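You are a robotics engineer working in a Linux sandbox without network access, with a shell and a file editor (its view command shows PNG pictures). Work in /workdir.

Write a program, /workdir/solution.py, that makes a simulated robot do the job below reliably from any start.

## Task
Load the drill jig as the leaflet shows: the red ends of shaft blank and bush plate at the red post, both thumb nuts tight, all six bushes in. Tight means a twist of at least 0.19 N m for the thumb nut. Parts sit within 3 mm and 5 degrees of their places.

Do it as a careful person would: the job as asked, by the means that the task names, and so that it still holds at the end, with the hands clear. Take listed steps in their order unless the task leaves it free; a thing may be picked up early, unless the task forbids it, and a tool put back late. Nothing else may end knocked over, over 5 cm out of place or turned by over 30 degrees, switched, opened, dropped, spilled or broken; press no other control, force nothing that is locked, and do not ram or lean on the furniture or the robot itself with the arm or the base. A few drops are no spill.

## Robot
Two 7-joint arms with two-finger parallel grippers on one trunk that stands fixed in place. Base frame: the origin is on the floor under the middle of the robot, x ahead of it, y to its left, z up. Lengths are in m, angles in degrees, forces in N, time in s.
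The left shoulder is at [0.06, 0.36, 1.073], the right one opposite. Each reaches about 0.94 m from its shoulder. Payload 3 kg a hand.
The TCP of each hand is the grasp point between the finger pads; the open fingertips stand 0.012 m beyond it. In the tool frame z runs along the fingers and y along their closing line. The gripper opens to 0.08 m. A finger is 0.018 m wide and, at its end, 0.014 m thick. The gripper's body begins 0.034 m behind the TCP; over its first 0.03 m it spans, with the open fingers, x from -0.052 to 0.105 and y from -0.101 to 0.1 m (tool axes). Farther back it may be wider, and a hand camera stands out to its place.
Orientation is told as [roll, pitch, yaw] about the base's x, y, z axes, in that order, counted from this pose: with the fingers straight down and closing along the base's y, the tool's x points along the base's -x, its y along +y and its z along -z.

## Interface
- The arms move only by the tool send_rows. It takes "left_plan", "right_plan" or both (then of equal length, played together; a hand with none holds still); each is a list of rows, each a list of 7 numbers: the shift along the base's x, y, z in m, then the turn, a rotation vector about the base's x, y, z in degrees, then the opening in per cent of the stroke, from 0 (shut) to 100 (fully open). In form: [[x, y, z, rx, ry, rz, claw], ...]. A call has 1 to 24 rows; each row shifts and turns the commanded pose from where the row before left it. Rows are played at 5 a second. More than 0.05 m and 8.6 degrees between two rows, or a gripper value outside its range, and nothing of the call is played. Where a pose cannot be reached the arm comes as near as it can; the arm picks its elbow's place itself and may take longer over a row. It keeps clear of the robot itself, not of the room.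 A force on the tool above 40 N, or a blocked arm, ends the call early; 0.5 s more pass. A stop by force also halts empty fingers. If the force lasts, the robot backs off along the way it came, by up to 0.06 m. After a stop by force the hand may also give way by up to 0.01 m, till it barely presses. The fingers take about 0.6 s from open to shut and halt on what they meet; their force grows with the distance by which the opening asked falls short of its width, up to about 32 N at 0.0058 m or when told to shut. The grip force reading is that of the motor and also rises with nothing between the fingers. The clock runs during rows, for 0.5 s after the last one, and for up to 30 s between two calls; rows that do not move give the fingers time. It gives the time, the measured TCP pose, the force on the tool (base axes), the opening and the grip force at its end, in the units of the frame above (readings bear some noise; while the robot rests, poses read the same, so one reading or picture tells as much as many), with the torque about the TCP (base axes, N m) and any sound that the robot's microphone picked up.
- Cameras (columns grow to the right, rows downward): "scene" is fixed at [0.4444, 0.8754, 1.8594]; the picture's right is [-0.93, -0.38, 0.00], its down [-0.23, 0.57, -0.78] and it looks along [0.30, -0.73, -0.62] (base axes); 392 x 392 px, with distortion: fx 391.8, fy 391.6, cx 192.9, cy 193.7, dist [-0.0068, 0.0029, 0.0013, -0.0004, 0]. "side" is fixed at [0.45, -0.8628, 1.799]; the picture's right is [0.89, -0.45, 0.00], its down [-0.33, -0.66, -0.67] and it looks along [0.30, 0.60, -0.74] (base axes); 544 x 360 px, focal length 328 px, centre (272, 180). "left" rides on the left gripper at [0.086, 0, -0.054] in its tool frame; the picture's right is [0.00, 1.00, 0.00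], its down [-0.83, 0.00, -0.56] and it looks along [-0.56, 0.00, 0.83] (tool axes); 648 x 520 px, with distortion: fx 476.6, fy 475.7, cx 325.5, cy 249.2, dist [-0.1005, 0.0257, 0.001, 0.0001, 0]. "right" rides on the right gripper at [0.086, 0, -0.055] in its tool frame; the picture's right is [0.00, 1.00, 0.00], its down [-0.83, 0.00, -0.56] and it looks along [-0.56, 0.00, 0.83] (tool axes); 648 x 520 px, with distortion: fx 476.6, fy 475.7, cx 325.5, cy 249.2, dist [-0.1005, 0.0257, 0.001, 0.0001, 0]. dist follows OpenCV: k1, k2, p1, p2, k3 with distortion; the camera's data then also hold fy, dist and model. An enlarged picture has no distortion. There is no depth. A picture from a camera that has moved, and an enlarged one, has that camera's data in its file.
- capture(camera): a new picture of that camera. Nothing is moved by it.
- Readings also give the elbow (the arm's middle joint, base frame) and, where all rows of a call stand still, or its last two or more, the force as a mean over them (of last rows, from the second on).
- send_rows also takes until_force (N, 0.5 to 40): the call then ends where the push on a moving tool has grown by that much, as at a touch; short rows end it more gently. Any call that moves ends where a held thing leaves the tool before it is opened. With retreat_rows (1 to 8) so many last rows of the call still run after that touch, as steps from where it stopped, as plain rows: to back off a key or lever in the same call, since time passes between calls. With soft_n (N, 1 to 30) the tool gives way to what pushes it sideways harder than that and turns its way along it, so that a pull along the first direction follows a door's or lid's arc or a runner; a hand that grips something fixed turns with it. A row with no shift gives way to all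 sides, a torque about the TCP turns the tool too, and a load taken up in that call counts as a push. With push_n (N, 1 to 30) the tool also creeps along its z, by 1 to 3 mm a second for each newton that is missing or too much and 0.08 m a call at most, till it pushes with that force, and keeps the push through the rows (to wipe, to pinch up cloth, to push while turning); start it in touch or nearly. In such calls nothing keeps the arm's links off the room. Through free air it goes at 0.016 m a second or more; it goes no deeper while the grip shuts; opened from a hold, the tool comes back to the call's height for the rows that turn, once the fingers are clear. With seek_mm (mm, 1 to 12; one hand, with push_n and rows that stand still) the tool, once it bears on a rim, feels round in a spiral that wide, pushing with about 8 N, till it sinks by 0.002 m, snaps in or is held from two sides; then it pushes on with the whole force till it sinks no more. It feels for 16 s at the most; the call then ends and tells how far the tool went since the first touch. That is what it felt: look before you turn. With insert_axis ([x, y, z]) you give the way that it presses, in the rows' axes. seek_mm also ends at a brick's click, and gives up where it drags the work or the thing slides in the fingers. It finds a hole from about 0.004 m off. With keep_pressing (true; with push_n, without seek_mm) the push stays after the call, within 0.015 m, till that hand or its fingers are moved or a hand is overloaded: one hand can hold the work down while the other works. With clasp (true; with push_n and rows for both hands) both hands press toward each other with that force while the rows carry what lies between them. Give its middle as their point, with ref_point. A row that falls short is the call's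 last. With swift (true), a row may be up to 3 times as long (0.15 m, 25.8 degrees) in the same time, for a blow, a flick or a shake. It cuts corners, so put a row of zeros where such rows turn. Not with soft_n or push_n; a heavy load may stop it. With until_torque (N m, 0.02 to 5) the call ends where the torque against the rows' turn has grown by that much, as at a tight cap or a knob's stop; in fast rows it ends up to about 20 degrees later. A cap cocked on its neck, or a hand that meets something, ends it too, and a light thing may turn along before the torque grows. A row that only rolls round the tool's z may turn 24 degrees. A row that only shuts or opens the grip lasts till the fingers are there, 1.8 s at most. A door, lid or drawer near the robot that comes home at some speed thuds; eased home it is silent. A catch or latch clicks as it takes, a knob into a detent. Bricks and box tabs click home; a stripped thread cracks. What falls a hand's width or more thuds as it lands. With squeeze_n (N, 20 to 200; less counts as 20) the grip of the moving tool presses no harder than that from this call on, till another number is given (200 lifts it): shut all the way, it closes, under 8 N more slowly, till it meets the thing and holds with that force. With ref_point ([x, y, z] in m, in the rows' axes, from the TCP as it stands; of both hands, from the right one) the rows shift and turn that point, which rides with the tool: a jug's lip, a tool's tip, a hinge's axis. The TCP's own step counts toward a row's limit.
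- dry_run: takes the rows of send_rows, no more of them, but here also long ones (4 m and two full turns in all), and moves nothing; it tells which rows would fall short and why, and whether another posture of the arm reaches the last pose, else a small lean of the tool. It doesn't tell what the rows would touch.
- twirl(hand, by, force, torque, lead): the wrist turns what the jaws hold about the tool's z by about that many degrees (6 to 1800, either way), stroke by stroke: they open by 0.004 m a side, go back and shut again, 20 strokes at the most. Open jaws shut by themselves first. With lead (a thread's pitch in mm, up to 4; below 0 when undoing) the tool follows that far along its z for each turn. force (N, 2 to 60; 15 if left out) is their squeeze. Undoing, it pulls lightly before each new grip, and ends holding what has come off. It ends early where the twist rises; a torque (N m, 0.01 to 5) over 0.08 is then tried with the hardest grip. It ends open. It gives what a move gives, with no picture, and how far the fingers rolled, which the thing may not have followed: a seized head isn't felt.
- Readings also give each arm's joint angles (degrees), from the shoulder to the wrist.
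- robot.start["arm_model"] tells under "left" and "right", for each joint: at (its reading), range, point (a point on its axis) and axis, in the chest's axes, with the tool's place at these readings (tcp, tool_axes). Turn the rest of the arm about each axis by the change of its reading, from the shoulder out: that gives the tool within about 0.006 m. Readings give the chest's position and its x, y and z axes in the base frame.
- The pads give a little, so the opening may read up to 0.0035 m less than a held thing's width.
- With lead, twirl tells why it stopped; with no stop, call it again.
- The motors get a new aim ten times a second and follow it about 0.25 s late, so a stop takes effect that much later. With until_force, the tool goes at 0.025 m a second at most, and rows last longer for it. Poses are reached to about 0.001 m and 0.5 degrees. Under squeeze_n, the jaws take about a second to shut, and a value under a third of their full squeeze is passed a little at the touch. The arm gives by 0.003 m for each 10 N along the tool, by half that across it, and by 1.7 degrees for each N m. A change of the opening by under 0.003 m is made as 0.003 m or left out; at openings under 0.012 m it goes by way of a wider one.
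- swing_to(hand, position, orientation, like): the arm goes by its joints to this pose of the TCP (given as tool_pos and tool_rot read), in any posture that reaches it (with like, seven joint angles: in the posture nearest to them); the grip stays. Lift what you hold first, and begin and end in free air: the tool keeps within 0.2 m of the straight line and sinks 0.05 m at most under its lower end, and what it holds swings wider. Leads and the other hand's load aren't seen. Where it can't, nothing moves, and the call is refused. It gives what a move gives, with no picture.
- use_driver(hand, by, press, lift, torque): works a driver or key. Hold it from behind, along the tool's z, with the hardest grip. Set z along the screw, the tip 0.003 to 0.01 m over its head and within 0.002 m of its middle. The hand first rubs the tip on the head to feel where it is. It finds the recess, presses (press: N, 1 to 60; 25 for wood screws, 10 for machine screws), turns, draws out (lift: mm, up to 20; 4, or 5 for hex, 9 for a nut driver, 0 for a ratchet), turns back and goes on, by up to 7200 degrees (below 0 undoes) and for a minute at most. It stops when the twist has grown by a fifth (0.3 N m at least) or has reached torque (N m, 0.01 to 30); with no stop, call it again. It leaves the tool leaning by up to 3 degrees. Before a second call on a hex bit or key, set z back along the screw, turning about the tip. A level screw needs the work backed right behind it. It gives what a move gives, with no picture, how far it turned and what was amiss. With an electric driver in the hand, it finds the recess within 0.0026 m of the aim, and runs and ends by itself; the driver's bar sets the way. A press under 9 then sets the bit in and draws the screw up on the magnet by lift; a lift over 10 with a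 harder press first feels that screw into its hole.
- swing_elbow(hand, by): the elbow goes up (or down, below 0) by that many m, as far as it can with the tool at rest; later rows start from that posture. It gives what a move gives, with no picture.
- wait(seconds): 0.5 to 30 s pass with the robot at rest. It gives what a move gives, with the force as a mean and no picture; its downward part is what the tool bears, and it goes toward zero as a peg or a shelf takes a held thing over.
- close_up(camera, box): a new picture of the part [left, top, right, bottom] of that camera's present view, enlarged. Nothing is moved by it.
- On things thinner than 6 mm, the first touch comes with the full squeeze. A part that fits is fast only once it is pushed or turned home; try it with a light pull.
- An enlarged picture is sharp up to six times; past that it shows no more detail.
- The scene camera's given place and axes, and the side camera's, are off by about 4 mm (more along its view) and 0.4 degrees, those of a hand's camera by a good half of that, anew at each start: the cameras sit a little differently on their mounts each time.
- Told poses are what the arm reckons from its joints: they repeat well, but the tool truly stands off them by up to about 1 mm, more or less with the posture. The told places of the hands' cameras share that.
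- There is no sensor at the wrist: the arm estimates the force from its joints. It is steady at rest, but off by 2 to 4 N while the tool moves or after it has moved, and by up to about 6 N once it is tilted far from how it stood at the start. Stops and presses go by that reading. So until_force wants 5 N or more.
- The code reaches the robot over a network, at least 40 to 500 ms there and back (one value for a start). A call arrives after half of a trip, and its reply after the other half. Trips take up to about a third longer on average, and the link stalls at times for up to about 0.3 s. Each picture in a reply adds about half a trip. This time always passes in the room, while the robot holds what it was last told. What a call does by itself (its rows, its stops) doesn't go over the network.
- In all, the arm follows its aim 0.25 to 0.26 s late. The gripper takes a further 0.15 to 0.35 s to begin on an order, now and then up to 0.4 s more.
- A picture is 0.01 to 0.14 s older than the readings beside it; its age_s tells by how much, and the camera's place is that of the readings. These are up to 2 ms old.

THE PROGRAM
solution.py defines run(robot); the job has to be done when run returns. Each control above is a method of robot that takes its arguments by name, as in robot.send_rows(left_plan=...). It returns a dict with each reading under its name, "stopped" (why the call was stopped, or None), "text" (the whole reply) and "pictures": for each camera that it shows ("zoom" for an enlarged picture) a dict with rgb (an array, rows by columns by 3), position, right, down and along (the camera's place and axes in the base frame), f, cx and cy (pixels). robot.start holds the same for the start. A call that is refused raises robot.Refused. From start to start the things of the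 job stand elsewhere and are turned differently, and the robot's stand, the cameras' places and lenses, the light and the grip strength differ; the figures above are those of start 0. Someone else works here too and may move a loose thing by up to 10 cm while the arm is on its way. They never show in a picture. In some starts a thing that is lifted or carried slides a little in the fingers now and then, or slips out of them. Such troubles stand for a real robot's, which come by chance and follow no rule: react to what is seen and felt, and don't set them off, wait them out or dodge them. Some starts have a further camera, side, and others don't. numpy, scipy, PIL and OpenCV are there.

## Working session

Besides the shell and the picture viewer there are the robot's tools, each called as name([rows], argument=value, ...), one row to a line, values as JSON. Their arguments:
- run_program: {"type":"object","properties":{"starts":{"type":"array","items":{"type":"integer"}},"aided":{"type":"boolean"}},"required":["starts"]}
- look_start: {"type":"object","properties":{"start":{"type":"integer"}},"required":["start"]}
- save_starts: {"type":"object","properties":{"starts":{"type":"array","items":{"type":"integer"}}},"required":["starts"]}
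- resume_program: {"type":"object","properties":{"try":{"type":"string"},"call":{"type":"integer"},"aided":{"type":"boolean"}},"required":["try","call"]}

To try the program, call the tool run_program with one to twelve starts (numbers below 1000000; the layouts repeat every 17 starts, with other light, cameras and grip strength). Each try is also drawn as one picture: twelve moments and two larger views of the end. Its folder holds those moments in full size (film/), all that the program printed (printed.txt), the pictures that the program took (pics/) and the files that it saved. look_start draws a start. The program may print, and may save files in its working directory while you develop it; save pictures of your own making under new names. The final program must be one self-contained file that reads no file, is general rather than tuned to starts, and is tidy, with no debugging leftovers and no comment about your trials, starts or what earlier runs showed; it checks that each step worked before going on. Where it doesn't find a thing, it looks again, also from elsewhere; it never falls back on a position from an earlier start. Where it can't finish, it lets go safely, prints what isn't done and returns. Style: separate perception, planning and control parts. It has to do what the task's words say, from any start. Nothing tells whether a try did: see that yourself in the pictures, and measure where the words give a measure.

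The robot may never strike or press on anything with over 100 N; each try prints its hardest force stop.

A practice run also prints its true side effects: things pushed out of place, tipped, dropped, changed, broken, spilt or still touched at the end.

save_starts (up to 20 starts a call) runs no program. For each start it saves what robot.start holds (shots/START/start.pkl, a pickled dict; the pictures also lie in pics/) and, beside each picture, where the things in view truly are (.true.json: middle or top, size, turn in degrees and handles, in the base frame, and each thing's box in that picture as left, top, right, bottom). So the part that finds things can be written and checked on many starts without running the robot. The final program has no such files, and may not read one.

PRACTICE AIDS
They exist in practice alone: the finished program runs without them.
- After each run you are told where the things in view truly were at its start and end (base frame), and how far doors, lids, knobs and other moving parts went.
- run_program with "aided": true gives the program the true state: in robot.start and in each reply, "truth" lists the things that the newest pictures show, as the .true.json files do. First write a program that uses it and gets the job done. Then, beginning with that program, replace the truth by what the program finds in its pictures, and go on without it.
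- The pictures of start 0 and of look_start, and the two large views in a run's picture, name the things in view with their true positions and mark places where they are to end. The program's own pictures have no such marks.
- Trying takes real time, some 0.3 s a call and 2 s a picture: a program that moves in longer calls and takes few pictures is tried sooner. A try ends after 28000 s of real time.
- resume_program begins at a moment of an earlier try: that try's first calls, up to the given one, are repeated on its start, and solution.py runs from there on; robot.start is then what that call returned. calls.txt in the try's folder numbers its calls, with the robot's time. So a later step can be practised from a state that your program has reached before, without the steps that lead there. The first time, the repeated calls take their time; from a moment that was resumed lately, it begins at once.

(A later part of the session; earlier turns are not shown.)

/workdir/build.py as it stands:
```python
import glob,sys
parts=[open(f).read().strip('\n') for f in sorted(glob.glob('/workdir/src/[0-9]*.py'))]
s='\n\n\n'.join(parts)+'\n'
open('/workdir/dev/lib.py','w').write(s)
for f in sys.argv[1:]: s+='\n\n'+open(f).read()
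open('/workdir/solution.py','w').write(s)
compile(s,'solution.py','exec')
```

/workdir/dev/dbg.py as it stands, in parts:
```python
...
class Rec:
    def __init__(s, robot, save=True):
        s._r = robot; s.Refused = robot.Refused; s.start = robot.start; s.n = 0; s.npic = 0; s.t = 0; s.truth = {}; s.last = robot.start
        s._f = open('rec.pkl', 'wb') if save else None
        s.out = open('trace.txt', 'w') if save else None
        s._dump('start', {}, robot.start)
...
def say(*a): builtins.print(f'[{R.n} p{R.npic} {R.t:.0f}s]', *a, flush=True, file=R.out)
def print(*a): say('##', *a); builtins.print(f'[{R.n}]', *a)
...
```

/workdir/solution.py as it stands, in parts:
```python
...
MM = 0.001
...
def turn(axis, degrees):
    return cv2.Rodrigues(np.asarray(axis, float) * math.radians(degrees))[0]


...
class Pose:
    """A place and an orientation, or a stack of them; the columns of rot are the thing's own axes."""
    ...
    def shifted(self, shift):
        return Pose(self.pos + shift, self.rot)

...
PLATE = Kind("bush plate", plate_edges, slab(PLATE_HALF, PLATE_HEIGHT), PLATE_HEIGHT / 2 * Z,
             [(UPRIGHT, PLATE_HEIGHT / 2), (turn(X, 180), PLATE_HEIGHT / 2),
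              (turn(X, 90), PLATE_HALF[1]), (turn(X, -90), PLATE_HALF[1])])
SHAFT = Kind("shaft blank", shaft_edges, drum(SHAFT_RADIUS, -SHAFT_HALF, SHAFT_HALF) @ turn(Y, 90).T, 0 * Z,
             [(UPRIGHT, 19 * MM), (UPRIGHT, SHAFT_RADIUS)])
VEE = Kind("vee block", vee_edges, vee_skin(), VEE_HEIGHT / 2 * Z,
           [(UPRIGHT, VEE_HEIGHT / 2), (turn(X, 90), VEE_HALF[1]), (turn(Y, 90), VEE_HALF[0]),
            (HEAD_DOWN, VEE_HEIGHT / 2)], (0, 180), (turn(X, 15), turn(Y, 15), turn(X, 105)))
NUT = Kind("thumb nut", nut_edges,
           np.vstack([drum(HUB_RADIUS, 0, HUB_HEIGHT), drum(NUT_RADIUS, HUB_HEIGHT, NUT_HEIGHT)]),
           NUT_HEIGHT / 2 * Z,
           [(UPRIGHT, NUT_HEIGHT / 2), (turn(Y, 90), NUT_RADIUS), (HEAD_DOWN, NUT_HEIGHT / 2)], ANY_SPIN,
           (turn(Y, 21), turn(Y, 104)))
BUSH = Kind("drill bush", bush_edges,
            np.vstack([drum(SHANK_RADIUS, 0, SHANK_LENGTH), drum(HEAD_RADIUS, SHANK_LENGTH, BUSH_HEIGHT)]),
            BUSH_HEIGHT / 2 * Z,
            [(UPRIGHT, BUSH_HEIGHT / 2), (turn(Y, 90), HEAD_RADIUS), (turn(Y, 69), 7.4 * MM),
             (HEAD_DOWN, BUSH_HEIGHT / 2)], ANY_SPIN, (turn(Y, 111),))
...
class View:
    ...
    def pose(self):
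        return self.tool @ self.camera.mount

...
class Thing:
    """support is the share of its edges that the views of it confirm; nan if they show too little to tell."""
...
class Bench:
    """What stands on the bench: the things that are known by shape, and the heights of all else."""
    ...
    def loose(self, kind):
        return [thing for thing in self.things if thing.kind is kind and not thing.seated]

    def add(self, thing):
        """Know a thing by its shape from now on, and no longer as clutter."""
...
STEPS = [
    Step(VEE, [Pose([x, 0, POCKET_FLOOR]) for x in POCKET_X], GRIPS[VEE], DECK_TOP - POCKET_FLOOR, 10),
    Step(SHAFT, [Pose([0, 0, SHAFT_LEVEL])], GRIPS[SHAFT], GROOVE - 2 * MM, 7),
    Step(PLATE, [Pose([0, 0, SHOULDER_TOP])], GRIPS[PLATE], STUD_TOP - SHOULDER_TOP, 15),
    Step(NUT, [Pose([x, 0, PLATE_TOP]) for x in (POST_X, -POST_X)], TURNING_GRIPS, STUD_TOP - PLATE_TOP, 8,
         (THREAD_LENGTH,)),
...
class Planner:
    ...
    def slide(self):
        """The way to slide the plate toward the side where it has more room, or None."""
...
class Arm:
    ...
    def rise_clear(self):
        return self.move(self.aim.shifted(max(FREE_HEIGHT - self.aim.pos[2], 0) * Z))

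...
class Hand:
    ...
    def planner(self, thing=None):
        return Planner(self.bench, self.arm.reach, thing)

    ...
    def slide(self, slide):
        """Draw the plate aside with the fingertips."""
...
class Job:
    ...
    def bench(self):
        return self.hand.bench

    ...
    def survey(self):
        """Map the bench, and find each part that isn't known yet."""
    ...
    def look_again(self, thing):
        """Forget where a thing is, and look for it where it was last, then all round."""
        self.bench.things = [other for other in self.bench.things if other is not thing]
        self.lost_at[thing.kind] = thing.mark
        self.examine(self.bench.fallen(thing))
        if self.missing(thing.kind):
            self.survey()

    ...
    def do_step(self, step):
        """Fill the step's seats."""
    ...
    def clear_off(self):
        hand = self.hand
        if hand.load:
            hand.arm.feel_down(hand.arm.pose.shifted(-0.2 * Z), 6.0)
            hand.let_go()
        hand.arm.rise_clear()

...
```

run_program(starts=[71,73,74,78])

```text
start 71: the program ran to its end; ended at 232 s after 84 calls; force stops 0; side effects: none; picture: runs/039_start71/film.png
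truly, at the start (base frame, m): vee block middle [0.733, -0.268, 0.815], turned -25.0 degrees; vee block middle [0.586, -0.53, 0.815], turned 135.0 degrees; shaft blank middle [0.524, -0.28, 0.819], turned 90.0 degrees; bush plate middle [0.577, -0.278, 0.806], turned -88.0 degrees; drill bush middle [0.584, -0.04, 0.815], turned -90.0 degrees; drill bush middle [0.584, -0.076, 0.815], turned -90.0 degrees; drill bush middle [0.744, 0.006, 0.81], turned -125.0 degrees; drill bush middle [0.695, -0.034, 0.808], turned -93.0 degrees; drill bush middle [0.702, -0.106, 0.808], turned -8.0 degrees; drill bush middle [0.634, 0.03, 0.81], turned 32.0 degrees; thumb nut middle [0.51, 0.007, 0.807], turned 45.0 degrees; thumb nut middle [0.497, -0.482, 0.807], turned -141.0 degrees; red plug middle [0.544, 0.076, 0.806], turned 0.0 degrees; blue plug middle [0.571, 0.071, 0.806], turned 180.0 degrees; green plug middle [0.513, 0.071, 0.806], turned 180.0 degrees; yellow plug middle [0.6, 0.076, 0.806], turned 180.0 degrees
truly, at the end (base frame, m): vee block middle [0.733, -0.268, 0.815], turned -25.0 degrees; vee block middle [0.586, -0.53, 0.815], turned 135.0 degrees; shaft blank middle [0.524, -0.28, 0.819], turned 90.0 degrees; bush plate middle [0.577, -0.278, 0.806], turned -88.0 degrees; drill bush middle [0.584, -0.04, 0.815], turned -90.0 degrees; drill bush middle [0.584, -0.076, 0.815], turned -90.0 degrees; drill bush middle [0.744, 0.006, 0.81], turned -125.0 degrees; drill bush middle [0.695, -0.034, 0.808], turned -93.0 degrees; drill bush middle [0.702, -0.106, 0.808], turned -8.0 degrees; drill bush middle [0.634, 0.03, 0.81], turned 32.0 degrees; thumb nut middle [0.51, 0.007, 0.807], turned 45.0 degrees; thumb nut middle [0.497, -0.482, 0.807], turned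 -141.0 degrees; reject crate middle [0.87, -0.14, 0.837], turned -90.0 degrees; yellow plug middle [0.6, 0.076, 0.806], turned 180.0 degrees; blue plug middle [0.571, 0.071, 0.806], turned 180.0 degrees; red plug middle [0.544, 0.076, 0.806], turned 0.0 degrees
truly, parts that move: idle roller turns from 0 (shut) to 360 (open) degrees: 0 at the start, 0 to 0 on the way, 0 at the end; power key of the roller stand slides from 0 (shut) to 2 (open) mm: -0 at the start, -0 to -0 on the way, -0 at the end; driven roller turns from 0 (shut) to 360 (open) degrees: 0 at the start, 0 to 0 on the way, 0 at the end
s_truth(th)))
                                                                                                                                                                                        ~~~~~~~~^^^^
  File "solution.py", line 2301, in vs_truth
    c = [t for t in getattr(R, 'now', []) if t['name'] == th.kind.name and 'centre' in t]
                    ~~~~~~~^^^^^^^^^^^^^^
TypeError: 'function' object is not iterable
Traceback (most recent call last):
  File "solution.py", line 2316, in g
    m = after(r, *a, **k)
  File "solution.py", line 2324, in <lambda>
    trace(Bench, 'recognise', lambda r, s, th, views: f'{th.kind.name} guess {th.mark*1000} -> {th_s(r)}' + (f' col {colour_share(r.kind, r.pose[None], views)[0]:.2f}' if r else ' ' + vs_truth(th)))
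                                                                                                                                                                                        ~~~~~~~~^^^^
  File "solution.py", line 2301, in vs_truth
    c = [t for t in getattr(R, 'now', []) if t['name'] == th.kind.name and 'centre' in t]
                    ~~~~~~~^^^^^^^^^^^^^^
TypeError: 'function' object is not iterable
Traceback (most recent call last):
  File "solution.py", line 2316, in g
    m = after(r, *a, **k)
  File "solution.py", line 2324, in <lambda>
    trace(Bench, 'recognise', lambda r, s, th, views: f'{th.kind.name} guess {th.mark*1000} -> {th_s(r)}' + (f' col {colour_share(r.kind, r.pose[None], views)[0]:.2f}' if r else ' ' + vs_truth(th)))
                                                                                                ~~~~^^^
  File "solution.py", line 2305, in th_s
    def th_s(th): return 'None' if th is None else f'{th.kind.name} {th.middle*1000} up {th.pose.rot[2,2]:.2f} s{th.support:.2f} {vs_truth(th)}'
                                                                                                                                  ~~~~~~~~^^^^
  File "solution.py", line 2301, in vs_truth
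    c = [t for t in getattr(R, 'now', []) if t['name'] == th.kind.name and 'centre' in t]
                    ~~~~~~~^^^^^^^^^^^^^^
TypeError: 'function' object is not iterable
CRASH                                                                  ~~~~~~~~^^^^
  File "solution.py", line 2301, in vs_truth
    c = [t for t in getattr(R, 'now', []) if t['name'] == th.kind.name and 'centre' in t]
                    ~~~~~~~^^^^^^^^^^^^^^
TypeError: 'function' object is not iterable

start 73: the program ran to its end; ended at 188 s after 77 calls; force stops 0; side effects: none; picture: runs/039_start73/film.png
truly, at the start (base frame, m): vee block middle [0.565, -0.524, 0.815], turned 77.0 degrees; vee block middle [0.492, -0.547, 0.815], turned 76.0 degrees; shaft blank middle [0.474, -0.28, 0.819], turned 90.0 degrees; bush plate middle [0.531, -0.3, 0.806], turned -92.0 degrees; drill bush middle [0.467, -0.043, 0.81], turned 22.0 degrees; drill bush middle [0.486, -0.003, 0.81], turned 150.0 degrees; drill bush middle [0.669, 0.04, 0.81], turned 143.0 degrees; drill bush middle [0.689, -0.072, 0.81], turned -145.0 degrees; drill bush middle [0.628, 0.022, 0.81], turned -51.0 degrees; drill bush middle [0.688, -0.211, 0.81], turned -61.0 degrees; thumb nut middle [0.489, -0.116, 0.807], turned 158.0 degrees; thumb nut middle [0.445, -0.493, 0.807], turned 20.0 degrees; green plug middle [0.463, 0.071, 0.806], turned -180.0 degrees; red plug middle [0.494, 0.076, 0.806], turned 0.0 degrees; blue plug middle [0.521, 0.071, 0.806], turned -180.0 degrees; yellow plug middle [0.55, 0.076, 0.806], turned -180.0 degrees
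truly, at the end (base frame, m): vee block middle [0.565, -0.524, 0.815], turned 77.0 degrees; vee block middle [0.492, -0.547, 0.815], turned 76.0 degrees; shaft blank middle [0.474, -0.28, 0.819], turned 90.0 degrees; bush plate middle [0.531, -0.3, 0.806], turned -92.0 degrees; drill bush middle [0.467, -0.043, 0.81], turned 22.0 degrees; drill bush middle [0.486, -0.003, 0.81], turned 150.0 degrees; drill bush middle [0.669, 0.04, 0.81], turned 143.0 degrees; drill bush middle [0.689, -0.072, 0.81], turned -145.0 degrees; drill bush middle [0.628, 0.022, 0.81], turned -51.0 degrees; drill bush middle [0.688, -0.211, 0.81], turned -61.0 degrees; thumb nut middle [0.489, -0.116, 0.807], turned 158.0 degrees; thumb nut middle [0.445, -0.493, 0.807], turned 20.0 degrees; reject crate middle [0.82, -0.14, 0.837], turned -90.0 degrees; power key of the roller stand middle [0.742, -0.46, 0.821], slid to -0.0 (shut 0.0, open 0.002); idle roller middle [0.772, -0.46, 0.85], turned to 0.0 degrees (shut 0.0, open 360.0); driven roller middle [0.798, -0.46, 0.85], turned to 0.0 degrees (shut 0.0, open 360.0)
truly, parts that move: idle roller turns from 0 (shut) to 360 (open) degrees: 0 at the start, 0 to 0 on the way, 0 at the end; power key of the roller stand slides from 0 (shut) to 2 (open) mm: -0 at the start, -0 to -0 on the way, -0 at the end; driven roller turns from 0 (shut) to 360 (open) degrees: 0 at the start, 0 to 0 on the way, 0 at the end
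e 2301, in vs_truth
    c = [t for t in getattr(R, 'now', []) if t['name'] == th.kind.name and 'centre' in t]
                    ~~~~~~~^^^^^^^^^^^^^^
TypeError: 'function' object is not iterable
Traceback (most recent call last):
  File "solution.py", line 2316, in g
    m = after(r, *a, **k)
  File "solution.py", line 2324, in <lambda>
    trace(Bench, 'recognise', lambda r, s, th, views: f'{th.kind.name} guess {th.mark*1000} -> {th_s(r)}' + (f' col {colour_share(r.kind, r.pose[None], views)[0]:.2f}' if r else ' ' + vs_truth(th)))
                                                                                                ~~~~^^^
  File "solution.py", line 2305, in th_s
    def th_s(th): return 'None' if th is None else f'{th.kind.name} {th.middle*1000} up {th.pose.rot[2,2]:.2f} s{th.support:.2f} {vs_truth(th)}'
                                                                                                                                  ~~~~~~~~^^^^
  File "solution.py", line 2301, in vs_truth
    c = [t for t in getattr(R, 'now', []) if t['name'] == th.kind.name and 'centre' in t]
                    ~~~~~~~^^^^^^^^^^^^^^
TypeError: 'function' object is not iterable
Traceback (most recent call last):
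  File "solution.py", line 2316, in g
    m = after(r, *a, **k)
  File "solution.py", line 2324, in <lambda>
    trace(Bench, 'recognise', lambda r, s, th, views: f'{th.kind.name} guess {th.mark*1000} -> {th_s(r)}' + (f' col {colour_share(r.kind, r.pose[None], views)[0]:.2f}' if r else ' ' + vs_truth(th)))
                                                                                                ~~~~^^^
  File "solution.py", line 2305, in th_s
    def th_s(th): return 'None' if th is None else f'{th.kind.name} {th.middle*1000} up {th.pose.rot[2,2]:.2f} s{th.support:.2f} {vs_truth(th)}'
                                                                                                                                  ~~~~~~~~^^^^
  File "solution.py", line 2301, in vs_truth
    c = [t for t in getattr(R, 'now', []) if t['name'] == th.kind.name and 'centre' in t]
                    ~~~~~~~^^^^^^^^^^^^^^
TypeError: 'function' object is not iterable
CRASH                                                                  ~~~~~~~~^^^^
  File "solution.py", line 2301, in vs_truth
    c = [t for t in getattr(R, 'now', []) if t['name'] == th.kind.name and 'centre' in t]
                    ~~~~~~~^^^^^^^^^^^^^^
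TypeError: 'function' object is not iterable

start 74: the program ran to its end; ended at 160 s after 72 calls; force stops 0; side effects: none; picture: runs/039_start74/film.png
truly, at the start (base frame, m): vee block middle [0.648, -0.43, 0.815], turned -8.0 degrees; vee block middle [0.696, -0.302, 0.815], turned 169.0 degrees; shaft blank middle [0.474, -0.23, 0.819], turned 90.0 degrees; bush plate middle [0.545, -0.211, 0.806], turned -86.0 degrees; drill bush middle [0.466, -0.058, 0.81], turned -96.0 degrees; drill bush middle [0.534, -0.026, 0.815], turned -90.0 degrees; drill bush middle [0.611, -0.057, 0.81], turned -114.0 degrees; drill bush middle [0.551, 0.073, 0.81], turned 171.0 degrees; drill bush middle [0.674, -0.021, 0.81], turned 23.0 degrees; drill bush middle [0.59, 0.104, 0.81], turned -119.0 degrees; thumb nut middle [0.468, -0.008, 0.807], turned -88.0 degrees; thumb nut middle [0.522, -0.503, 0.807], turned -64.0 degrees; green plug middle [0.463, 0.121, 0.806], turned -180.0 degrees; red plug middle [0.494, 0.126, 0.806], turned 0.0 degrees; blue plug middle [0.521, 0.121, 0.806], turned -180.0 degrees; yellow plug middle [0.55, 0.126, 0.806], turned -180.0 degrees
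truly, at the end (base frame, m): vee block middle [0.648, -0.43, 0.815], turned -8.0 degrees; vee block middle [0.696, -0.302, 0.815], turned 169.0 degrees; shaft blank middle [0.474, -0.23, 0.819], turned 90.0 degrees; bush plate middle [0.545, -0.211, 0.806], turned -86.0 degrees; drill bush middle [0.466, -0.058, 0.81], turned -96.0 degrees; drill bush middle [0.534, -0.026, 0.815], turned -90.0 degrees; drill bush middle [0.611, -0.057, 0.81], turned -114.0 degrees; drill bush middle [0.551, 0.073, 0.81], turned 171.0 degrees; drill bush middle [0.674, -0.021, 0.81], turned 23.0 degrees; drill bush middle [0.59, 0.104, 0.81], turned -119.0 degrees; thumb nut middle [0.468, -0.008, 0.807], turned -88.0 degrees; reject crate middle [0.82, -0.09, 0.837], turned -90.0 degrees; yellow plug middle [0.55, 0.126, 0.806], turned -180.0 degrees; blue plug middle [0.521, 0.121, 0.806], turned -180.0 degrees; red plug middle [0.494, 0.126, 0.806], turned 0.0 degrees; green plug middle [0.463, 0.121, 0.806], turned -180.0 degrees
truly, parts that move: idle roller turns from 0 (shut) to 360 (open) degrees: 0 at the start, 0 to 0 on the way, 0 at the end; power key of the roller stand slides from 0 (shut) to 2 (open) mm: -0 at the start, -0 to -0 on the way, -0 at the end; driven roller turns from 0 (shut) to 360 (open) degrees: 0 at the start, 0 to 0 on the way, 0 at the end
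e 2301, in vs_truth
    c = [t for t in getattr(R, 'now', []) if t['name'] == th.kind.name and 'centre' in t]
                    ~~~~~~~^^^^^^^^^^^^^^
TypeError: 'function' object is not iterable
Traceback (most recent call last):
  File "solution.py", line 2316, in g
    m = after(r, *a, **k)
  File "solution.py", line 2324, in <lambda>
    trace(Bench, 'recognise', lambda r, s, th, views: f'{th.kind.name} guess {th.mark*1000} -> {th_s(r)}' + (f' col {colour_share(r.kind, r.pose[None], views)[0]:.2f}' if r else ' ' + vs_truth(th)))
                                                                                                ~~~~^^^
  File "solution.py", line 2305, in th_s
    def th_s(th): return 'None' if th is None else f'{th.kind.name} {th.middle*1000} up {th.pose.rot[2,2]:.2f} s{th.support:.2f} {vs_truth(th)}'
                                                                                                                                  ~~~~~~~~^^^^
  File "solution.py", line 2301, in vs_truth
    c = [t for t in getattr(R, 'now', []) if t['name'] == th.kind.name and 'centre' in t]
                    ~~~~~~~^^^^^^^^^^^^^^
TypeError: 'function' object is not iterable
Traceback (most recent call last):
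  File "solution.py", line 2316, in g
    m = after(r, *a, **k)
  File "solution.py", line 2324, in <lambda>
    trace(Bench, 'recognise', lambda r, s, th, views: f'{th.kind.name} guess {th.mark*1000} -> {th_s(r)}' + (f' col {colour_share(r.kind, r.pose[None], views)[0]:.2f}' if r else ' ' + vs_truth(th)))
                                                                                                ~~~~^^^
  File "solution.py", line 2305, in th_s
    def th_s(th): return 'None' if th is None else f'{th.kind.name} {th.middle*1000} up {th.pose.rot[2,2]:.2f} s{th.support:.2f} {vs_truth(th)}'
                                                                                                                                  ~~~~~~~~^^^^
  File "solution.py", line 2301, in vs_truth
    c = [t for t in getattr(R, 'now', []) if t['name'] == th.kind.name and 'centre' in t]
                    ~~~~~~~^^^^^^^^^^^^^^
TypeError: 'function' object is not iterable
CRASH                                                                  ~~~~~~~~^^^^
  File "solution.py", line 2301, in vs_truth
    c = [t for t in getattr(R, 'now', []) if t['name'] == th.kind.name and 'centre' in t]
                    ~~~~~~~^^^^^^^^^^^^^^
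TypeError: 'function' object is not iterable

start 78: the program ran to its end; ended at 159 s after 71 calls; force stops 0; side effects: none; picture: runs/039_start78/film.png
truly, at the start (base frame, m): vee block middle [0.481, -0.473, 0.815], turned -8.0 degrees; vee block middle [0.637, -0.429, 0.815], turned -3.0 degrees; shaft blank middle [0.424, -0.23, 0.819], turned 90.0 degrees; bush plate middle [0.487, -0.227, 0.806], turned -91.0 degrees; drill bush middle [0.436, 0.049, 0.81], turned 108.0 degrees; drill bush middle [0.482, 0.068, 0.81], turned -106.0 degrees; drill bush middle [0.547, 0.089, 0.81], turned -8.0 degrees; drill bush middle [0.605, 0.015, 0.81], turned -177.0 degrees; drill bush middle [0.641, -0.175, 0.81], turned 10.0 degrees; drill bush middle [0.606, 0.063, 0.81], turned -110.0 degrees; thumb nut middle [0.423, -0.041, 0.807], turned -33.0 degrees; thumb nut middle [0.451, -0.41, 0.807], turned -7.0 degrees; green plug middle [0.413, 0.121, 0.806], turned -180.0 degrees; red plug middle [0.444, 0.126, 0.806], turned 0.0 degrees; blue plug middle [0.471, 0.121, 0.806], turned -180.0 degrees; yellow plug middle [0.5, 0.126, 0.806], turned -180.0 degrees
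truly, at the end (base frame, m): vee block middle [0.481, -0.473, 0.815], turned -8.0 degrees; vee block middle [0.637, -0.429, 0.815], turned -3.0 degrees; shaft blank middle [0.424, -0.23, 0.819], turned 90.0 degrees; bush plate middle [0.487, -0.227, 0.806], turned -91.0 degrees; drill bush middle [0.436, 0.049, 0.81], turned 108.0 degrees; drill bush middle [0.482, 0.068, 0.81], turned -106.0 degrees; drill bush middle [0.547, 0.089, 0.81], turned -8.0 degrees; drill bush middle [0.605, 0.015, 0.81], turned -177.0 degrees; drill bush middle [0.641, -0.175, 0.81], turned 10.0 degrees; drill bush middle [0.606, 0.063, 0.81], turned -110.0 degrees; thumb nut middle [0.423, -0.041, 0.807], turned -33.0 degrees; thumb nut middle [0.451, -0.41, 0.807], turned -7.0 degrees; reject crate middle [0.77, -0.09, 0.837], turned -90.0 degrees; idle roller middle [0.722, -0.41, 0.85], turned to 0.0 degrees (shut 0.0, open 360.0); driven roller middle [0.748, -0.41, 0.85], turned to 0.0 degrees (shut 0.0, open 360.0); yellow plug middle [0.5, 0.126, 0.806], turned -180.0 degrees
truly, parts that move: power key of the roller stand slides from 0 (shut) to 2 (open) mm: -0 at the start, -0 to -0 on the way, -0 at the end; idle roller turns from 0 (shut) to 360 (open) degrees: 0 at the start, 0 to 0 on the way, 0 at the end; driven roller turns from 0 (shut) to 360 (open) degrees: 0 at the start, 0 to 0 on the way, 0 at the end
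e 2301, in vs_truth
    c = [t for t in getattr(R, 'now', []) if t['name'] == th.kind.name and 'centre' in t]
                    ~~~~~~~^^^^^^^^^^^^^^
TypeError: 'function' object is not iterable
Traceback (most recent call last):
  File "solution.py", line 2316, in g
    m = after(r, *a, **k)
  File "solution.py", line 2324, in <lambda>
    trace(Bench, 'recognise', lambda r, s, th, views: f'{th.kind.name} guess {th.mark*1000} -> {th_s(r)}' + (f' col {colour_share(r.kind, r.pose[None], views)[0]:.2f}' if r else ' ' + vs_truth(th)))
                                                                                                ~~~~^^^
  File "solution.py", line 2305, in th_s
    def th_s(th): return 'None' if th is None else f'{th.kind.name} {th.middle*1000} up {th.pose.rot[2,2]:.2f} s{th.support:.2f} {vs_truth(th)}'
                                                                                                                                  ~~~~~~~~^^^^
  File "solution.py", line 2301, in vs_truth
    c = [t for t in getattr(R, 'now', []) if t['name'] == th.kind.name and 'centre' in t]
                    ~~~~~~~^^^^^^^^^^^^^^
TypeError: 'function' object is not iterable
Traceback (most recent call last):
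  File "solution.py", line 2316, in g
    m = after(r, *a, **k)
  File "solution.py", line 2324, in <lambda>
    trace(Bench, 'recognise', lambda r, s, th, views: f'{th.kind.name} guess {th.mark*1000} -> {th_s(r)}' + (f' col {colour_share(r.kind, r.pose[None], views)[0]:.2f}' if r else ' ' + vs_truth(th)))
                                                                                                ~~~~^^^
  File "solution.py", line 2305, in th_s
    def th_s(th): return 'None' if th is None else f'{th.kind.name} {th.middle*1000} up {th.pose.rot[2,2]:.2f} s{th.support:.2f} {vs_truth(th)}'
                                                                                                                                  ~~~~~~~~^^^^
  File "solution.py", line 2301, in vs_truth
    c = [t for t in getattr(R, 'now', []) if t['name'] == th.kind.name and 'centre' in t]
                    ~~~~~~~^^^^^^^^^^^^^^
TypeError: 'function' object is not iterable
CRASH                                                                  ~~~~~~~~^^^^
  File "solution.py", line 2301, in vs_truth
    c = [t for t in getattr(R, 'now', []) if t['name'] == th.kind.name and 'centre' in t]
                    ~~~~~~~^^^^^^^^^^^^^^
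TypeError: 'function' object is not iterable
```

```bash
cd /workdir && sed -i 's/s.truth = {}; s.last/s.truth = {}; s.now = []; s.last/' dev/dbg.py && grep -c "s.now = \[\]" dev/dbg.py && python3 build.py dev/dbg.py
```

```text
1
```

run_program(starts=[71,73,74], aided=true)

```text
start 71: the program ran to its end; ended at 1854 s after 669 calls; force stops 0; side effects: none; picture: runs/040_start71/film.png
truly, at the start (base frame, m): vee block middle [0.733, -0.268, 0.815], turned -25.0 degrees; vee block middle [0.586, -0.53, 0.815], turned 135.0 degrees; shaft blank middle [0.524, -0.28, 0.819], turned 90.0 degrees; bush plate middle [0.577, -0.278, 0.806], turned -88.0 degrees; drill bush middle [0.584, -0.04, 0.815], turned -90.0 degrees; drill bush middle [0.584, -0.076, 0.815], turned -90.0 degrees; drill bush middle [0.744, 0.006, 0.81], turned -125.0 degrees; drill bush middle [0.695, -0.034, 0.808], turned -93.0 degrees; drill bush middle [0.702, -0.106, 0.808], turned -8.0 degrees; drill bush middle [0.634, 0.03, 0.81], turned 32.0 degrees; thumb nut middle [0.51, 0.007, 0.807], turned 45.0 degrees; thumb nut middle [0.497, -0.482, 0.807], turned -141.0 degrees; red plug middle [0.544, 0.076, 0.806], turned 0.0 degrees; blue plug middle [0.571, 0.071, 0.806], turned 180.0 degrees; green plug middle [0.513, 0.071, 0.806], turned 180.0 degrees; yellow plug middle [0.6, 0.076, 0.806], turned 180.0 degrees
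truly, at the end (base frame, m): vee block middle [0.672, -0.334, 0.825], turned -90.0 degrees; vee block middle [0.672, -0.218, 0.825], turned 89.0 degrees; shaft blank middle [0.672, -0.28, 0.838], turned -90.0 degrees; bush plate middle [0.672, -0.281, 0.849], turned -90.0 degrees; drill bush middle [0.672, -0.313, 0.855], turned -100.0 degrees; drill bush middle [0.672, -0.232, 0.855], turned -90.0 degrees; drill bush middle [0.672, -0.286, 0.855], turned 146.0 degrees; drill bush middle [0.672, -0.206, 0.855], turned 130.0 degrees; drill bush middle [0.672, -0.259, 0.855], turned 127.0 degrees; drill bush middle [0.672, -0.352, 0.855], turned 32.0 degrees; thumb nut middle [0.672, -0.146, 0.862], turned 18.0 degrees; thumb nut middle [0.672, -0.414, 0.862], turned -168.0 degrees; idle roller middle [0.821, -0.46, 0.85], turned to 0.0 degrees (shut 0.0, open 360.0); power key of the roller stand middle [0.792, -0.46, 0.821], slid to -0.0 (shut 0.0, open 0.002); driven roller middle [0.848, -0.46, 0.85], turned to 0.0 degrees (shut 0.0, open 360.0); reject crate middle [0.87, -0.14, 0.837], turned -90.0 degrees
truly, parts that move: idle roller turns from 0 (shut) to 360 (open) degrees: 0 at the start, 0 to 0 on the way, 0 at the end; power key of the roller stand slides from 0 (shut) to 2 (open) mm: -0 at the start, -0 to -0 on the way, -0 at the end; driven roller turns from 0 (shut) to 360 (open) degrees: 0 at the start, 0 to 0 on the way, 0 at the end; right bench drawer slides from 0 (shut) to 340 (open) mm: 0 at the start, 0 to 0 on the way, 0 at the end
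[210] Setback: the bush plate slipped out of the fingers.
[669] The jig is loaded.

start 73: the program ran to its end; ended at 1492 s after 568 calls; force stops 0; side effects: none; picture: runs/040_start73/film.png
truly, at the start (base frame, m): vee block middle [0.565, -0.524, 0.815], turned 77.0 degrees; vee block middle [0.492, -0.547, 0.815], turned 76.0 degrees; shaft blank middle [0.474, -0.28, 0.819], turned 90.0 degrees; bush plate middle [0.531, -0.3, 0.806], turned -92.0 degrees; drill bush middle [0.467, -0.043, 0.81], turned 22.0 degrees; drill bush middle [0.486, -0.003, 0.81], turned 150.0 degrees; drill bush middle [0.669, 0.04, 0.81], turned 143.0 degrees; drill bush middle [0.689, -0.072, 0.81], turned -145.0 degrees; drill bush middle [0.628, 0.022, 0.81], turned -51.0 degrees; drill bush middle [0.688, -0.211, 0.81], turned -61.0 degrees; thumb nut middle [0.489, -0.116, 0.807], turned 158.0 degrees; thumb nut middle [0.445, -0.493, 0.807], turned 20.0 degrees; green plug middle [0.463, 0.071, 0.806], turned -180.0 degrees; red plug middle [0.494, 0.076, 0.806], turned 0.0 degrees; blue plug middle [0.521, 0.071, 0.806], turned -180.0 degrees; yellow plug middle [0.55, 0.076, 0.806], turned -180.0 degrees
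truly, at the end (base frame, m): vee block middle [0.622, -0.334, 0.825], turned 90.0 degrees; vee block middle [0.622, -0.218, 0.825], turned 90.0 degrees; shaft blank middle [0.622, -0.28, 0.838], turned -90.0 degrees; bush plate middle [0.622, -0.28, 0.849], turned -90.0 degrees; drill bush middle [0.622, -0.205, 0.855], turned 3.0 degrees; drill bush middle [0.622, -0.259, 0.855], turned 150.0 degrees; drill bush middle [0.621, -0.352, 0.855], turned -125.0 degrees; drill bush middle [0.622, -0.313, 0.855], turned 124.0 degrees; drill bush middle [0.622, -0.232, 0.855], turned -11.0 degrees; drill bush middle [0.622, -0.286, 0.855], turned -141.0 degrees; thumb nut middle [0.622, -0.146, 0.862], turned 138.0 degrees; thumb nut middle [0.622, -0.414, 0.862], turned -10.0 degrees; idle roller middle [0.772, -0.46, 0.85], turned to 0.0 degrees (shut 0.0, open 360.0); power key of the roller stand middle [0.742, -0.46, 0.821], slid to -0.0 (shut 0.0, open 0.002); driven roller middle [0.798, -0.46, 0.85], turned to 0.0 degrees (shut 0.0, open 360.0); reject crate middle [0.82, -0.14, 0.837], turned -90.0 degrees
truly, parts that move: idle roller turns from 0 (shut) to 360 (open) degrees: 0 at the start, 0 to 0 on the way, 0 at the end; power key of the roller stand slides from 0 (shut) to 2 (open) mm: -0 at the start, -0 to -0 on the way, -0 at the end; driven roller turns from 0 (shut) to 360 (open) degrees: 0 at the start, 0 to 0 on the way, 0 at the end; right bench drawer slides from 0 (shut) to 340 (open) mm: 0 at the start, 0 to 0 on the way, 0 at the end
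[130] Setback: the shaft blank slipped out of the fingers.
[219] Setback: the thumb nut slipped out of the fingers.
[568] The jig is loaded.

start 74: the program ran to its end; ended at 1145 s after 433 calls; force stops 0; side effects: none; picture: runs/040_start74/film.png
truly, at the start (base frame, m): vee block middle [0.648, -0.43, 0.815], turned -8.0 degrees; vee block middle [0.696, -0.302, 0.815], turned 169.0 degrees; shaft blank middle [0.474, -0.23, 0.819], turned 90.0 degrees; bush plate middle [0.545, -0.211, 0.806], turned -86.0 degrees; drill bush middle [0.466, -0.058, 0.81], turned -96.0 degrees; drill bush middle [0.534, -0.026, 0.815], turned -90.0 degrees; drill bush middle [0.611, -0.057, 0.81], turned -114.0 degrees; drill bush middle [0.551, 0.073, 0.81], turned 171.0 degrees; drill bush middle [0.674, -0.021, 0.81], turned 23.0 degrees; drill bush middle [0.59, 0.104, 0.81], turned -119.0 degrees; thumb nut middle [0.468, -0.008, 0.807], turned -88.0 degrees; thumb nut middle [0.522, -0.503, 0.807], turned -64.0 degrees; green plug middle [0.463, 0.121, 0.806], turned -180.0 degrees; red plug middle [0.494, 0.126, 0.806], turned 0.0 degrees; blue plug middle [0.521, 0.121, 0.806], turned -180.0 degrees; yellow plug middle [0.55, 0.126, 0.806], turned -180.0 degrees
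truly, at the end (base frame, m): vee block middle [0.622, -0.284, 0.825], turned -90.0 degrees; vee block middle [0.622, -0.168, 0.825], turned 90.0 degrees; shaft blank middle [0.622, -0.229, 0.838], turned -90.0 degrees; bush plate middle [0.622, -0.23, 0.849], turned -90.0 degrees; drill bush middle [0.622, -0.181, 0.855], turned -76.0 degrees; drill bush middle [0.623, -0.155, 0.855], turned -90.0 degrees; drill bush middle [0.623, -0.235, 0.855], turned -114.0 degrees; drill bush middle [0.623, -0.302, 0.855], turned 151.0 degrees; drill bush middle [0.623, -0.263, 0.855], turned 113.0 degrees; drill bush middle [0.622, -0.209, 0.855], turned -49.0 degrees; thumb nut middle [0.622, -0.096, 0.862], turned -116.0 degrees; thumb nut middle [0.622, -0.364, 0.862], turned -103.0 degrees; idle roller middle [0.772, -0.41, 0.85], turned to 0.0 degrees (shut 0.0, open 360.0); driven roller middle [0.798, -0.41, 0.85], turned to 0.0 degrees (shut 0.0, open 360.0); reject crate middle [0.82, -0.09, 0.837], turned -90.0 degrees
truly, parts that move: idle roller turns from 0 (shut) to 360 (open) degrees: 0 at the start, 0 to 0 on the way, 0 at the end; power key of the roller stand slides from 0 (shut) to 2 (open) mm: -0 at the start, -0 to -0 on the way, -0 at the end; driven roller turns from 0 (shut) to 360 (open) degrees: 0 at the start, 0 to 0 on the way, 0 at the end; right bench drawer slides from 0 (shut) to 340 (open) mm: 0 at the start, 0 to 0 on the way, 0 at the end
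[433] The jig is loaded.
```

```bash
cd /workdir && awk -F'[][ ]' '$2>=195 && $2<=340' runs/040_start71/trace.txt | cut -c1-230 | head -70; grep -i "twist\|twirl" runs/040_start74/trace.txt | cut -c1-220
```

```text
[197 p64 504s] is_seated True err [-0.3 -0.7  0. ] tilt 1 yaw -90.0 
[197 p64 504s] PLAN bush plate [ 576.5 -277.9  805.5] up 1.00 s0.95 err [-0.5  0.1 -0.5] tilt 0 yaw -88.0 :: c4.0 g4.0 sw0 firm 1 seat 0 room4 sh0 pick [92.  0.  0.] place [90.  0.  0.] tool [ 0. 20.]
[200 p65 511s] again 1 bush plate [ 576.7 -277.5  805.3] up 1.00 s1.00 err [-0.3  0.5 -0.7] tilt 0 yaw -88.0
[209 p66 524s] take gap 31.9 hold [ 0.2  0.  20.1] [ -0.   -0.1 180. ] joints [-29.7  22.3  36.8 132.  -25.4  32.2 -65.3] 
[210 p66 526s] send_rows {} stopped in row 6 : the held thing left the tool;  z 898.8
[210 p66 526s] ## Setback: the bush plate slipped out of the fingers.
[212 p66 529s] recognise bush plate guess [ 586.7 -381.8  805.5] -> None err [ 5.7  0.2 -0.5] tilt 0 yaw -88.0 
[244 p79 588s] remap 13 views (4s)
[244 p79 588s] recognise bush plate guess [ 581.5 -382.5  805.9] -> bush plate [ 577.2 -278.6  805.9] up 1.00 s0.88 err [ 0.2 -0.6 -0.1] tilt 0 yaw -88.0 col 0.60 
[244 p79 588s] PLAN bush plate [ 577.2 -278.6  805.9] up 1.00 s0.88 err [ 0.2 -0.6 -0.1] tilt 0 yaw -88.0 :: c4.3 g4.3 sw0 firm 1 seat 0 room4 sh0 pick [92.  0.  0.] place [90.  0.  0.] tool [ 8. 20.]
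[247 p80 609s] again 1 bush plate [ 577.1 -278.5  805.7] up 1.00 s1.00 err [ 0.1 -0.5 -0.3] tilt 0 yaw -88.0
[254 p81 620s] take gap 31.9 hold [-8.1 -0.  20.3] [  -0.    -0.5 -180. ] joints [-36.5  24.4  42.7 131.3 -30.7  34.4 -62.5] 
[256 p82 623s] fit_held bush plate moved [ 0.  -0.  -0.1] [-0.   0.  -0.2] err [-0.4  0.  -0.4] tilt 1 yaw -90.0 
[256 p82 623s] correction [0. 0. 0.] yaw 0.00 
[262 p82 633s] send_rows {'until_force': 12} stopped in row 13 : FORCE;  z 875.2
[263 p82 637s] send_rows {'push_n': 15, 'seek_mm': 4, 'insert_axis': [0, 0, -1]} the right tool went since the first touch: [-0.0001, -0.0011, -0.0131] | stopped in row 3 : it sank and bears again, or is held from two sides;  z 86
[263 p82 637s] insert off goal [ 0.2  0.1 -0.6] F [-0.2  0.8 -1.6] 
[266 p83 640s] is_seated True err [-0.4  0.7 -0.5] tilt 0 yaw -90.0 
[267 p83 642s] PLAN thumb nut [ 496.6 -481.5  807.1] up 1.00 s0.88 err [-0.4  0.5  0.1] tilt 0 yaw -141.0 :: c0.5 g0.0 sw0 firm 1 seat 134 room4 sh8 pick [30.  0.  0.] place [30.  0.  0.] tool [ 0.  15.5]
[269 p84 645s] again 1 thumb nut [ 496.6 -481.7  807.6] up 1.00 s0.97 err [-0.4  0.3  0.6] tilt 0 yaw -141.0
[278 p85 659s] take gap 25.1 hold [ 1.6  0.  15. ] [-180.     0.2 -180. ] joints [-15.1   9.5  -0.4 146.5  -0.7  23.9 -45. ] 
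[280 p86 662s] fit_held thumb nut moved [ 0.1 -0.1 -0. ] [-0.1  0.2 -0. ] err [-1.6 -0.7  0.7] tilt 0 yaw -141.0 
[280 p86 662s] correction [0.3 0.  0.5] yaw -0.10 
[286 p86 671s] insert off goal [-0.3  0.   8.4] F [-1.8  0.8  6.2] 
[287 p86 736s] twirl {'hand': 'right', 'by': 1500, 'force': 40, 'torque': 0.2, 'lead': 1.25} fingers rolled: 1070.0 | strokes: 7 z 875.9
[290 p86 802s] twirl {'hand': 'right', 'by': 1500, 'force': 40, 'torque': 0.2, 'lead': 1.25} fingers rolled: 940.0 | strokes: 6 z 868.9
[296 p86 833s] twirl {'hand': 'right', 'by': 1500, 'force': 40, 'torque': 0.2, 'lead': 1.25} fingers rolled: 172.0 | strokes: 3 | stopped: the twist at the wrist rose to the torque asked for z 872.5
[303 p86 846s] twist (-96,) z 870.3 gap 25.5 
[311 p86 859s] twist (-96,) z 869.8 gap 25.5 
[317 p86 870s] twist (-96,) z 870.1 gap 25.5 
[322 p86 879s] twist (-96,) z 870.4 gap 25.5 
[326 p86 887s] twist (-96,) z 869.9 gap 25.1 
[334 p86 900s] twist (-96,) z 870.4 gap 25.5 
[200 p58 475s] twirl {'hand': 'right', 'by': 1500, 'force': 40, 'torque': 0.3, 'lead': 1.25} fingers rolled: 1070.0 | strokes: 7 z 877.5
[207 p58 546s] twirl {'hand': 'right', 'by': 1500, 'force': 40, 'torque': 0.3, 'lead': 1.25} fingers rolled: 940.0 | strokes: 6 z 869.8
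[210 p58 574s] twirl {'hand': 'right', 'by': 1500, 'force': 40, 'torque': 0.3, 'lead': 1.25} fingers rolled: 162.0 | strokes: 3 | stopped: the twist at the wrist rose to the torque asked for z 872.7
[217 p58 587s] twist (-96,) z 870.9 gap 25.0 
[222 p58 597s] twist (-96,) z 870.9 gap 24.7 
[230 p58 610s] twist (-96,) z 870.8 gap 24.7 
[235 p58 619s] twist (-96,) z 871.0 gap 24.7 
[240 p58 638s] twirl {'hand': 'right', 'by': 1500, 'force': 40, 'torque': 0.3, 'lead': 1.25} fingers rolled: 21.0 | strokes: 2 | stopped: the twist at the wrist rose to the torque asked for z 873.1
[260 p62 738s] twirl {'hand': 'right', 'by': 1500, 'force': 40, 'torque': 0.3, 'lead': 1.25} fingers rolled: 1070.0 | strokes: 7 z 874.4
[267 p62 808s] twirl {'hand': 'right', 'by': 1500, 'force': 40, 'torque': 0.3, 'lead': 1.25} fingers rolled: 940.0 | strokes: 6 z 871.3
[270 p62 836s] twirl {'hand': 'right', 'by': 1500, 'force': 40, 'torque': 0.3, 'lead': 1.25} fingers rolled: 162.0 | strokes: 3 | stopped: the twist at the wrist rose to the torque asked for z 872.2
[273 p62 845s] twist (-96,) z 870.2 gap 24.7 
[279 p62 856s] twist (-96,) z 870.4 gap 24.7 
[283 p62 864s] twist (-96,) z 870.1 gap 24.7 
[290 p62 876s] twist (-96,) z 870.1 gap 24.7 
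[297 p62 896s] twirl {'hand': 'right', 'by': 1500, 'force': 40, 'torque': 0.3, 'lead': 1.25} fingers rolled: 1.0 | strokes: 2 | stopped: the twist at the wrist rose to the torque asked for z 873.3
```

```bash
cd /workdir && python3 - <<'E'
for d in ('035_start74','040_start74','035_start78'):
    L=[l.split() for l in open(f'runs/{d}/calls.txt')]
    t=[float(l[1]) for l in L]
    idx=[i for i,l in enumerate(L) if l[3]=='twirl']
    print(d)
    print(' '.join((f'\n[{i+1}]TW' if L[i][3]=='twirl' else '' if L[i][3]=='send_rows' else L[i][3][:3])+f'{t[i]-t[i-1]:.1f}' for i in range(idx[0],idx[-1]+4)))
E
```

```text
035_start74

[245]TW66.5 2.1 1.1 1.1 1.1 1.1 1.2 
[252]TW62.7 2.1 1.1 
[255]TW24.9 5.4 1.1 1.2 1.1 1.1 1.7 1.6 1.5 3.9 1.1 1.1 1.1 1.2 1.4 1.6 1.8 3.9 1.1 1.7 1.1 1.6 1.9 1.7 1.6 1.5 1.1 1.1 1.1 1.1 
[285]TW13.9 1.4 2.0 clo0.2 4.4 clo0.2 2.7 1.1 1.1 1.1 1.2 2.7 clo0.2 1.8 2.0 3.9 cap0.2 1.9 1.1 1.1 1.1 2.1 4.3 
[308]TW66.4 2.1 1.1 
[311]TW62.7 2.1 1.1 1.1 
[315]TW25.1 4.7 1.1 1.2 1.0 1.2 1.5 1.5 1.5 3.9 1.1 1.2 1.1 1.7 1.1 1.7 1.9 1.1 1.7 1.5 1.7 4.0 1.1 1.0 1.1 1.2 1.5 1.5 1.5 1.1 1.1 1.1 1.1 1.1 
[349]TW12.4 1.3 2.1 clo0.2
040_start74

[200]TW65.8 2.1 1.2 1.0 1.1 1.1 1.1 
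[207]TW63.1 2.1 1.1 
[210]TW25.1 4.9 1.1 1.1 1.2 1.1 1.7 1.5 1.7 3.9 1.1 1.7 1.6 1.5 3.9 1.1 1.1 1.1 1.1 1.7 1.5 1.5 3.9 1.1 1.7 1.5 1.7 1.1 1.2 1.1 
[240]TW13.5 1.3 2.1 clo0.2 4.3 clo0.2 2.7 2.7 clo0.2 1.8 1.9 4.0 cap0.2 1.8 1.1 1.1 1.1 1.1 2.0 4.8 
[260]TW65.3 2.2 1.1 1.1 1.1 1.1 1.1 
[267]TW62.9 2.1 1.1 
[270]TW24.8 4.7 1.8 1.7 1.5 3.9 1.1 1.1 1.7 1.5 1.5 3.9 1.7 1.5 1.7 3.9 1.1 1.1 1.1 1.7 1.7 1.5 1.1 1.0 1.1 1.1 1.2 
[297]TW12.2 1.3 2.1 clo0.3
035_start78

[180]TW64.2 2.0 1.0 
[183]TW62.9 2.0 1.0 
[186]TW35.1 1.0 1.1 1.4 1.0 1.7 1.8 1.0 1.1 1.0 1.0 1.7 1.5 1.6 3.8 1.1 1.0 1.0 1.0 1.7 1.4 1.4 3.9 1.0 1.6 1.5 1.6 3.8 1.1 1.0 1.1 1.0 1.9 1.4 1.6 1.0 1.1 1.0 
[224]TW25.7 2.1 1.8 1.4 1.7 3.8 1.0 1.0 1.1 1.0 1.6 1.5 1.4 1.0 1.1 1.0 1.0 1.0 
[242]TW13.3 1.3 2.1 clo0.2 3.4 clo0.1 2.6 1.0 2.6 clo0.1 1.6 1.8 3.7 cap0.1 1.8 1.0 1.0 1.1 1.0 2.1 8.8 
[263]TW66.3 2.0 1.0 1.0 1.1 1.0 
[269]TW63.1 2.1 1.0 1.0 1.1 1.0 1.0 
[276]TW25.8 3.3 3.2 1.0 1.1 1.0 1.0 2.0 1.5 1.4 3.8 1.0 1.7 1.4 1.5 3.8 1.0 1.8 1.4 1.4 3.9 1.6 1.4 1.5 3.8 1.0 1.0 1.1 1.6 1.4 1.5 1.0 1.0 1.1 1.0 1.0 
[312]TW61.4 1.0 
[314]TW12.1 1.2 2.1 clo0.1
```

```bash
cd /workdir && cat > dev/mid.py <<'E'


def run(robot):
    global R, JOB
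    R = Rec(robot)
    try:
        job = JOB = Job(R)
        job.hand.arm.rise_clear()
        job.find_jig = lambda: Pose([0.622, -0.28, 0.8], turn(Z, -90))
        for kind in (VEE, SHAFT, NUT, BUSH): job.open_seats[kind] = []
        remap = Bench.remap
        def rm(s, views):
            first = not s.surveys; remap(s, views)
            if first:
                for st in STEPS[:2]:
                    for seat in st.seats: s.add(Thing(st.kind, s.jig.pose @ seat, seated=True))
        Bench.remap = rm
        job.survey()
        if TIGHT:
            for _ in range(TIGHT):
                plate = job.bench.loose(PLATE)[0]
                s = job.hand.planner(plate).slide(); s.way = abs(s.way[0]) / s.way[0] * s.way
                job.hand.slide(s); plate.pose = plate.pose.shifted(12 * MM * s.way)
            job.look_again(plate)
        job.do_step(STEPS[2]); job.clear_off(); print('done')
    except Exception:
        say(traceback.format_exc()); builtins.print('CRASH', traceback.format_exc()[-300:])
E
echo "TIGHT = 0" > /tmp/c0.py; python3 build.py dev/dbg.py dev/mid.py /tmp/c0.py; tail -3 runs/038_start73/calls.txt; tail -3 solution.py
```

```text
257 614.5 s send_rows
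258 616.4 s send_rows
259 616.7 s capture


TIGHT = 0
```

resume_program(try="038_start73", call=259, aided=true)

```text
start 73: the program ran to its end; ended at 1342 s after 300 calls; force stops 0; side effects: jig plate on the floor; picture: runs/041_start73/film.png
truly, at the start (base frame, m): vee block middle [0.565, -0.524, 0.815], turned 77.0 degrees; vee block middle [0.492, -0.547, 0.815], turned 76.0 degrees; shaft blank middle [0.474, -0.28, 0.819], turned 90.0 degrees; bush plate middle [0.531, -0.3, 0.806], turned -92.0 degrees; drill bush middle [0.467, -0.043, 0.81], turned 22.0 degrees; drill bush middle [0.486, -0.003, 0.81], turned 150.0 degrees; drill bush middle [0.669, 0.04, 0.81], turned 143.0 degrees; drill bush middle [0.689, -0.072, 0.81], turned -145.0 degrees; drill bush middle [0.628, 0.022, 0.81], turned -51.0 degrees; drill bush middle [0.688, -0.211, 0.81], turned -61.0 degrees; thumb nut middle [0.489, -0.116, 0.807], turned 158.0 degrees; thumb nut middle [0.445, -0.493, 0.807], turned 20.0 degrees; green plug middle [0.463, 0.071, 0.806], turned -180.0 degrees; red plug middle [0.494, 0.076, 0.806], turned 0.0 degrees; blue plug middle [0.521, 0.071, 0.806], turned -180.0 degrees; yellow plug middle [0.55, 0.076, 0.806], turned -180.0 degrees
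truly, at the end (base frame, m): vee block middle [0.622, -0.334, 0.825], turned 90.0 degrees; vee block middle [0.622, -0.218, 0.825], turned 90.0 degrees; shaft blank middle [0.622, -0.28, 0.838], turned -90.0 degrees; bush plate middle [0.012, -0.467, 0.006], turned -160.0 degrees; drill bush middle [0.467, -0.043, 0.81], turned 22.0 degrees; drill bush middle [0.486, -0.003, 0.81], turned 150.0 degrees; drill bush middle [0.669, 0.04, 0.81], turned 143.0 degrees; drill bush middle [0.689, -0.072, 0.81], turned -145.0 degrees; drill bush middle [0.628, 0.022, 0.81], turned -51.0 degrees; drill bush middle [0.688, -0.211, 0.81], turned -61.0 degrees; thumb nut middle [0.489, -0.116, 0.807], turned 158.0 degrees; thumb nut middle [0.445, -0.493, 0.807], turned 20.0 degrees; power key of the roller stand middle [0.742, -0.46, 0.821], slid to -0.0 (shut 0.0, open 0.002); idle roller middle [0.772, -0.46, 0.85], turned to 0.0 degrees (shut 0.0, open 360.0); driven roller middle [0.798, -0.46, 0.85], turned to 0.0 degrees (shut 0.0, open 360.0); reject crate middle [0.82, -0.14, 0.837], turned -90.0 degrees
truly, parts that move: power key of the roller stand slides from 0 (shut) to 2 (open) mm: -0 at the start, -0 to -0 on the way, -0 at the end; idle roller turns from 0 (shut) to 360 (open) degrees: 0 at the start, 0 to 0 on the way, 0 at the end; driven roller turns from 0 (shut) to 360 (open) degrees: 0 at the start, 0 to 0 on the way, 0 at the end; right bench drawer slides from 0 (shut) to 340 (open) mm: 0 at the start, 0 to 0 on the way, 0 at the end
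[37] Setback: the bush plate is no longer there.
[161] Setback: the bush plate slipped out of the fingers.
[216] Setback: the hand has no room at the bush plate.
CRASH ep(STEPS[2]); job.clear_off(); print('done')
    ~~~~~~~~~~~^^^^^^^^^^
  File "solution.py", line 2220, in do_step
    thing = self.next_thing(step.kind)
  File "solution.py", line 2131, in next_thing
    raise Setback(f"no {kind.name} is to be seen")
<run_path>.Setback: no bush plate is to be seen
```

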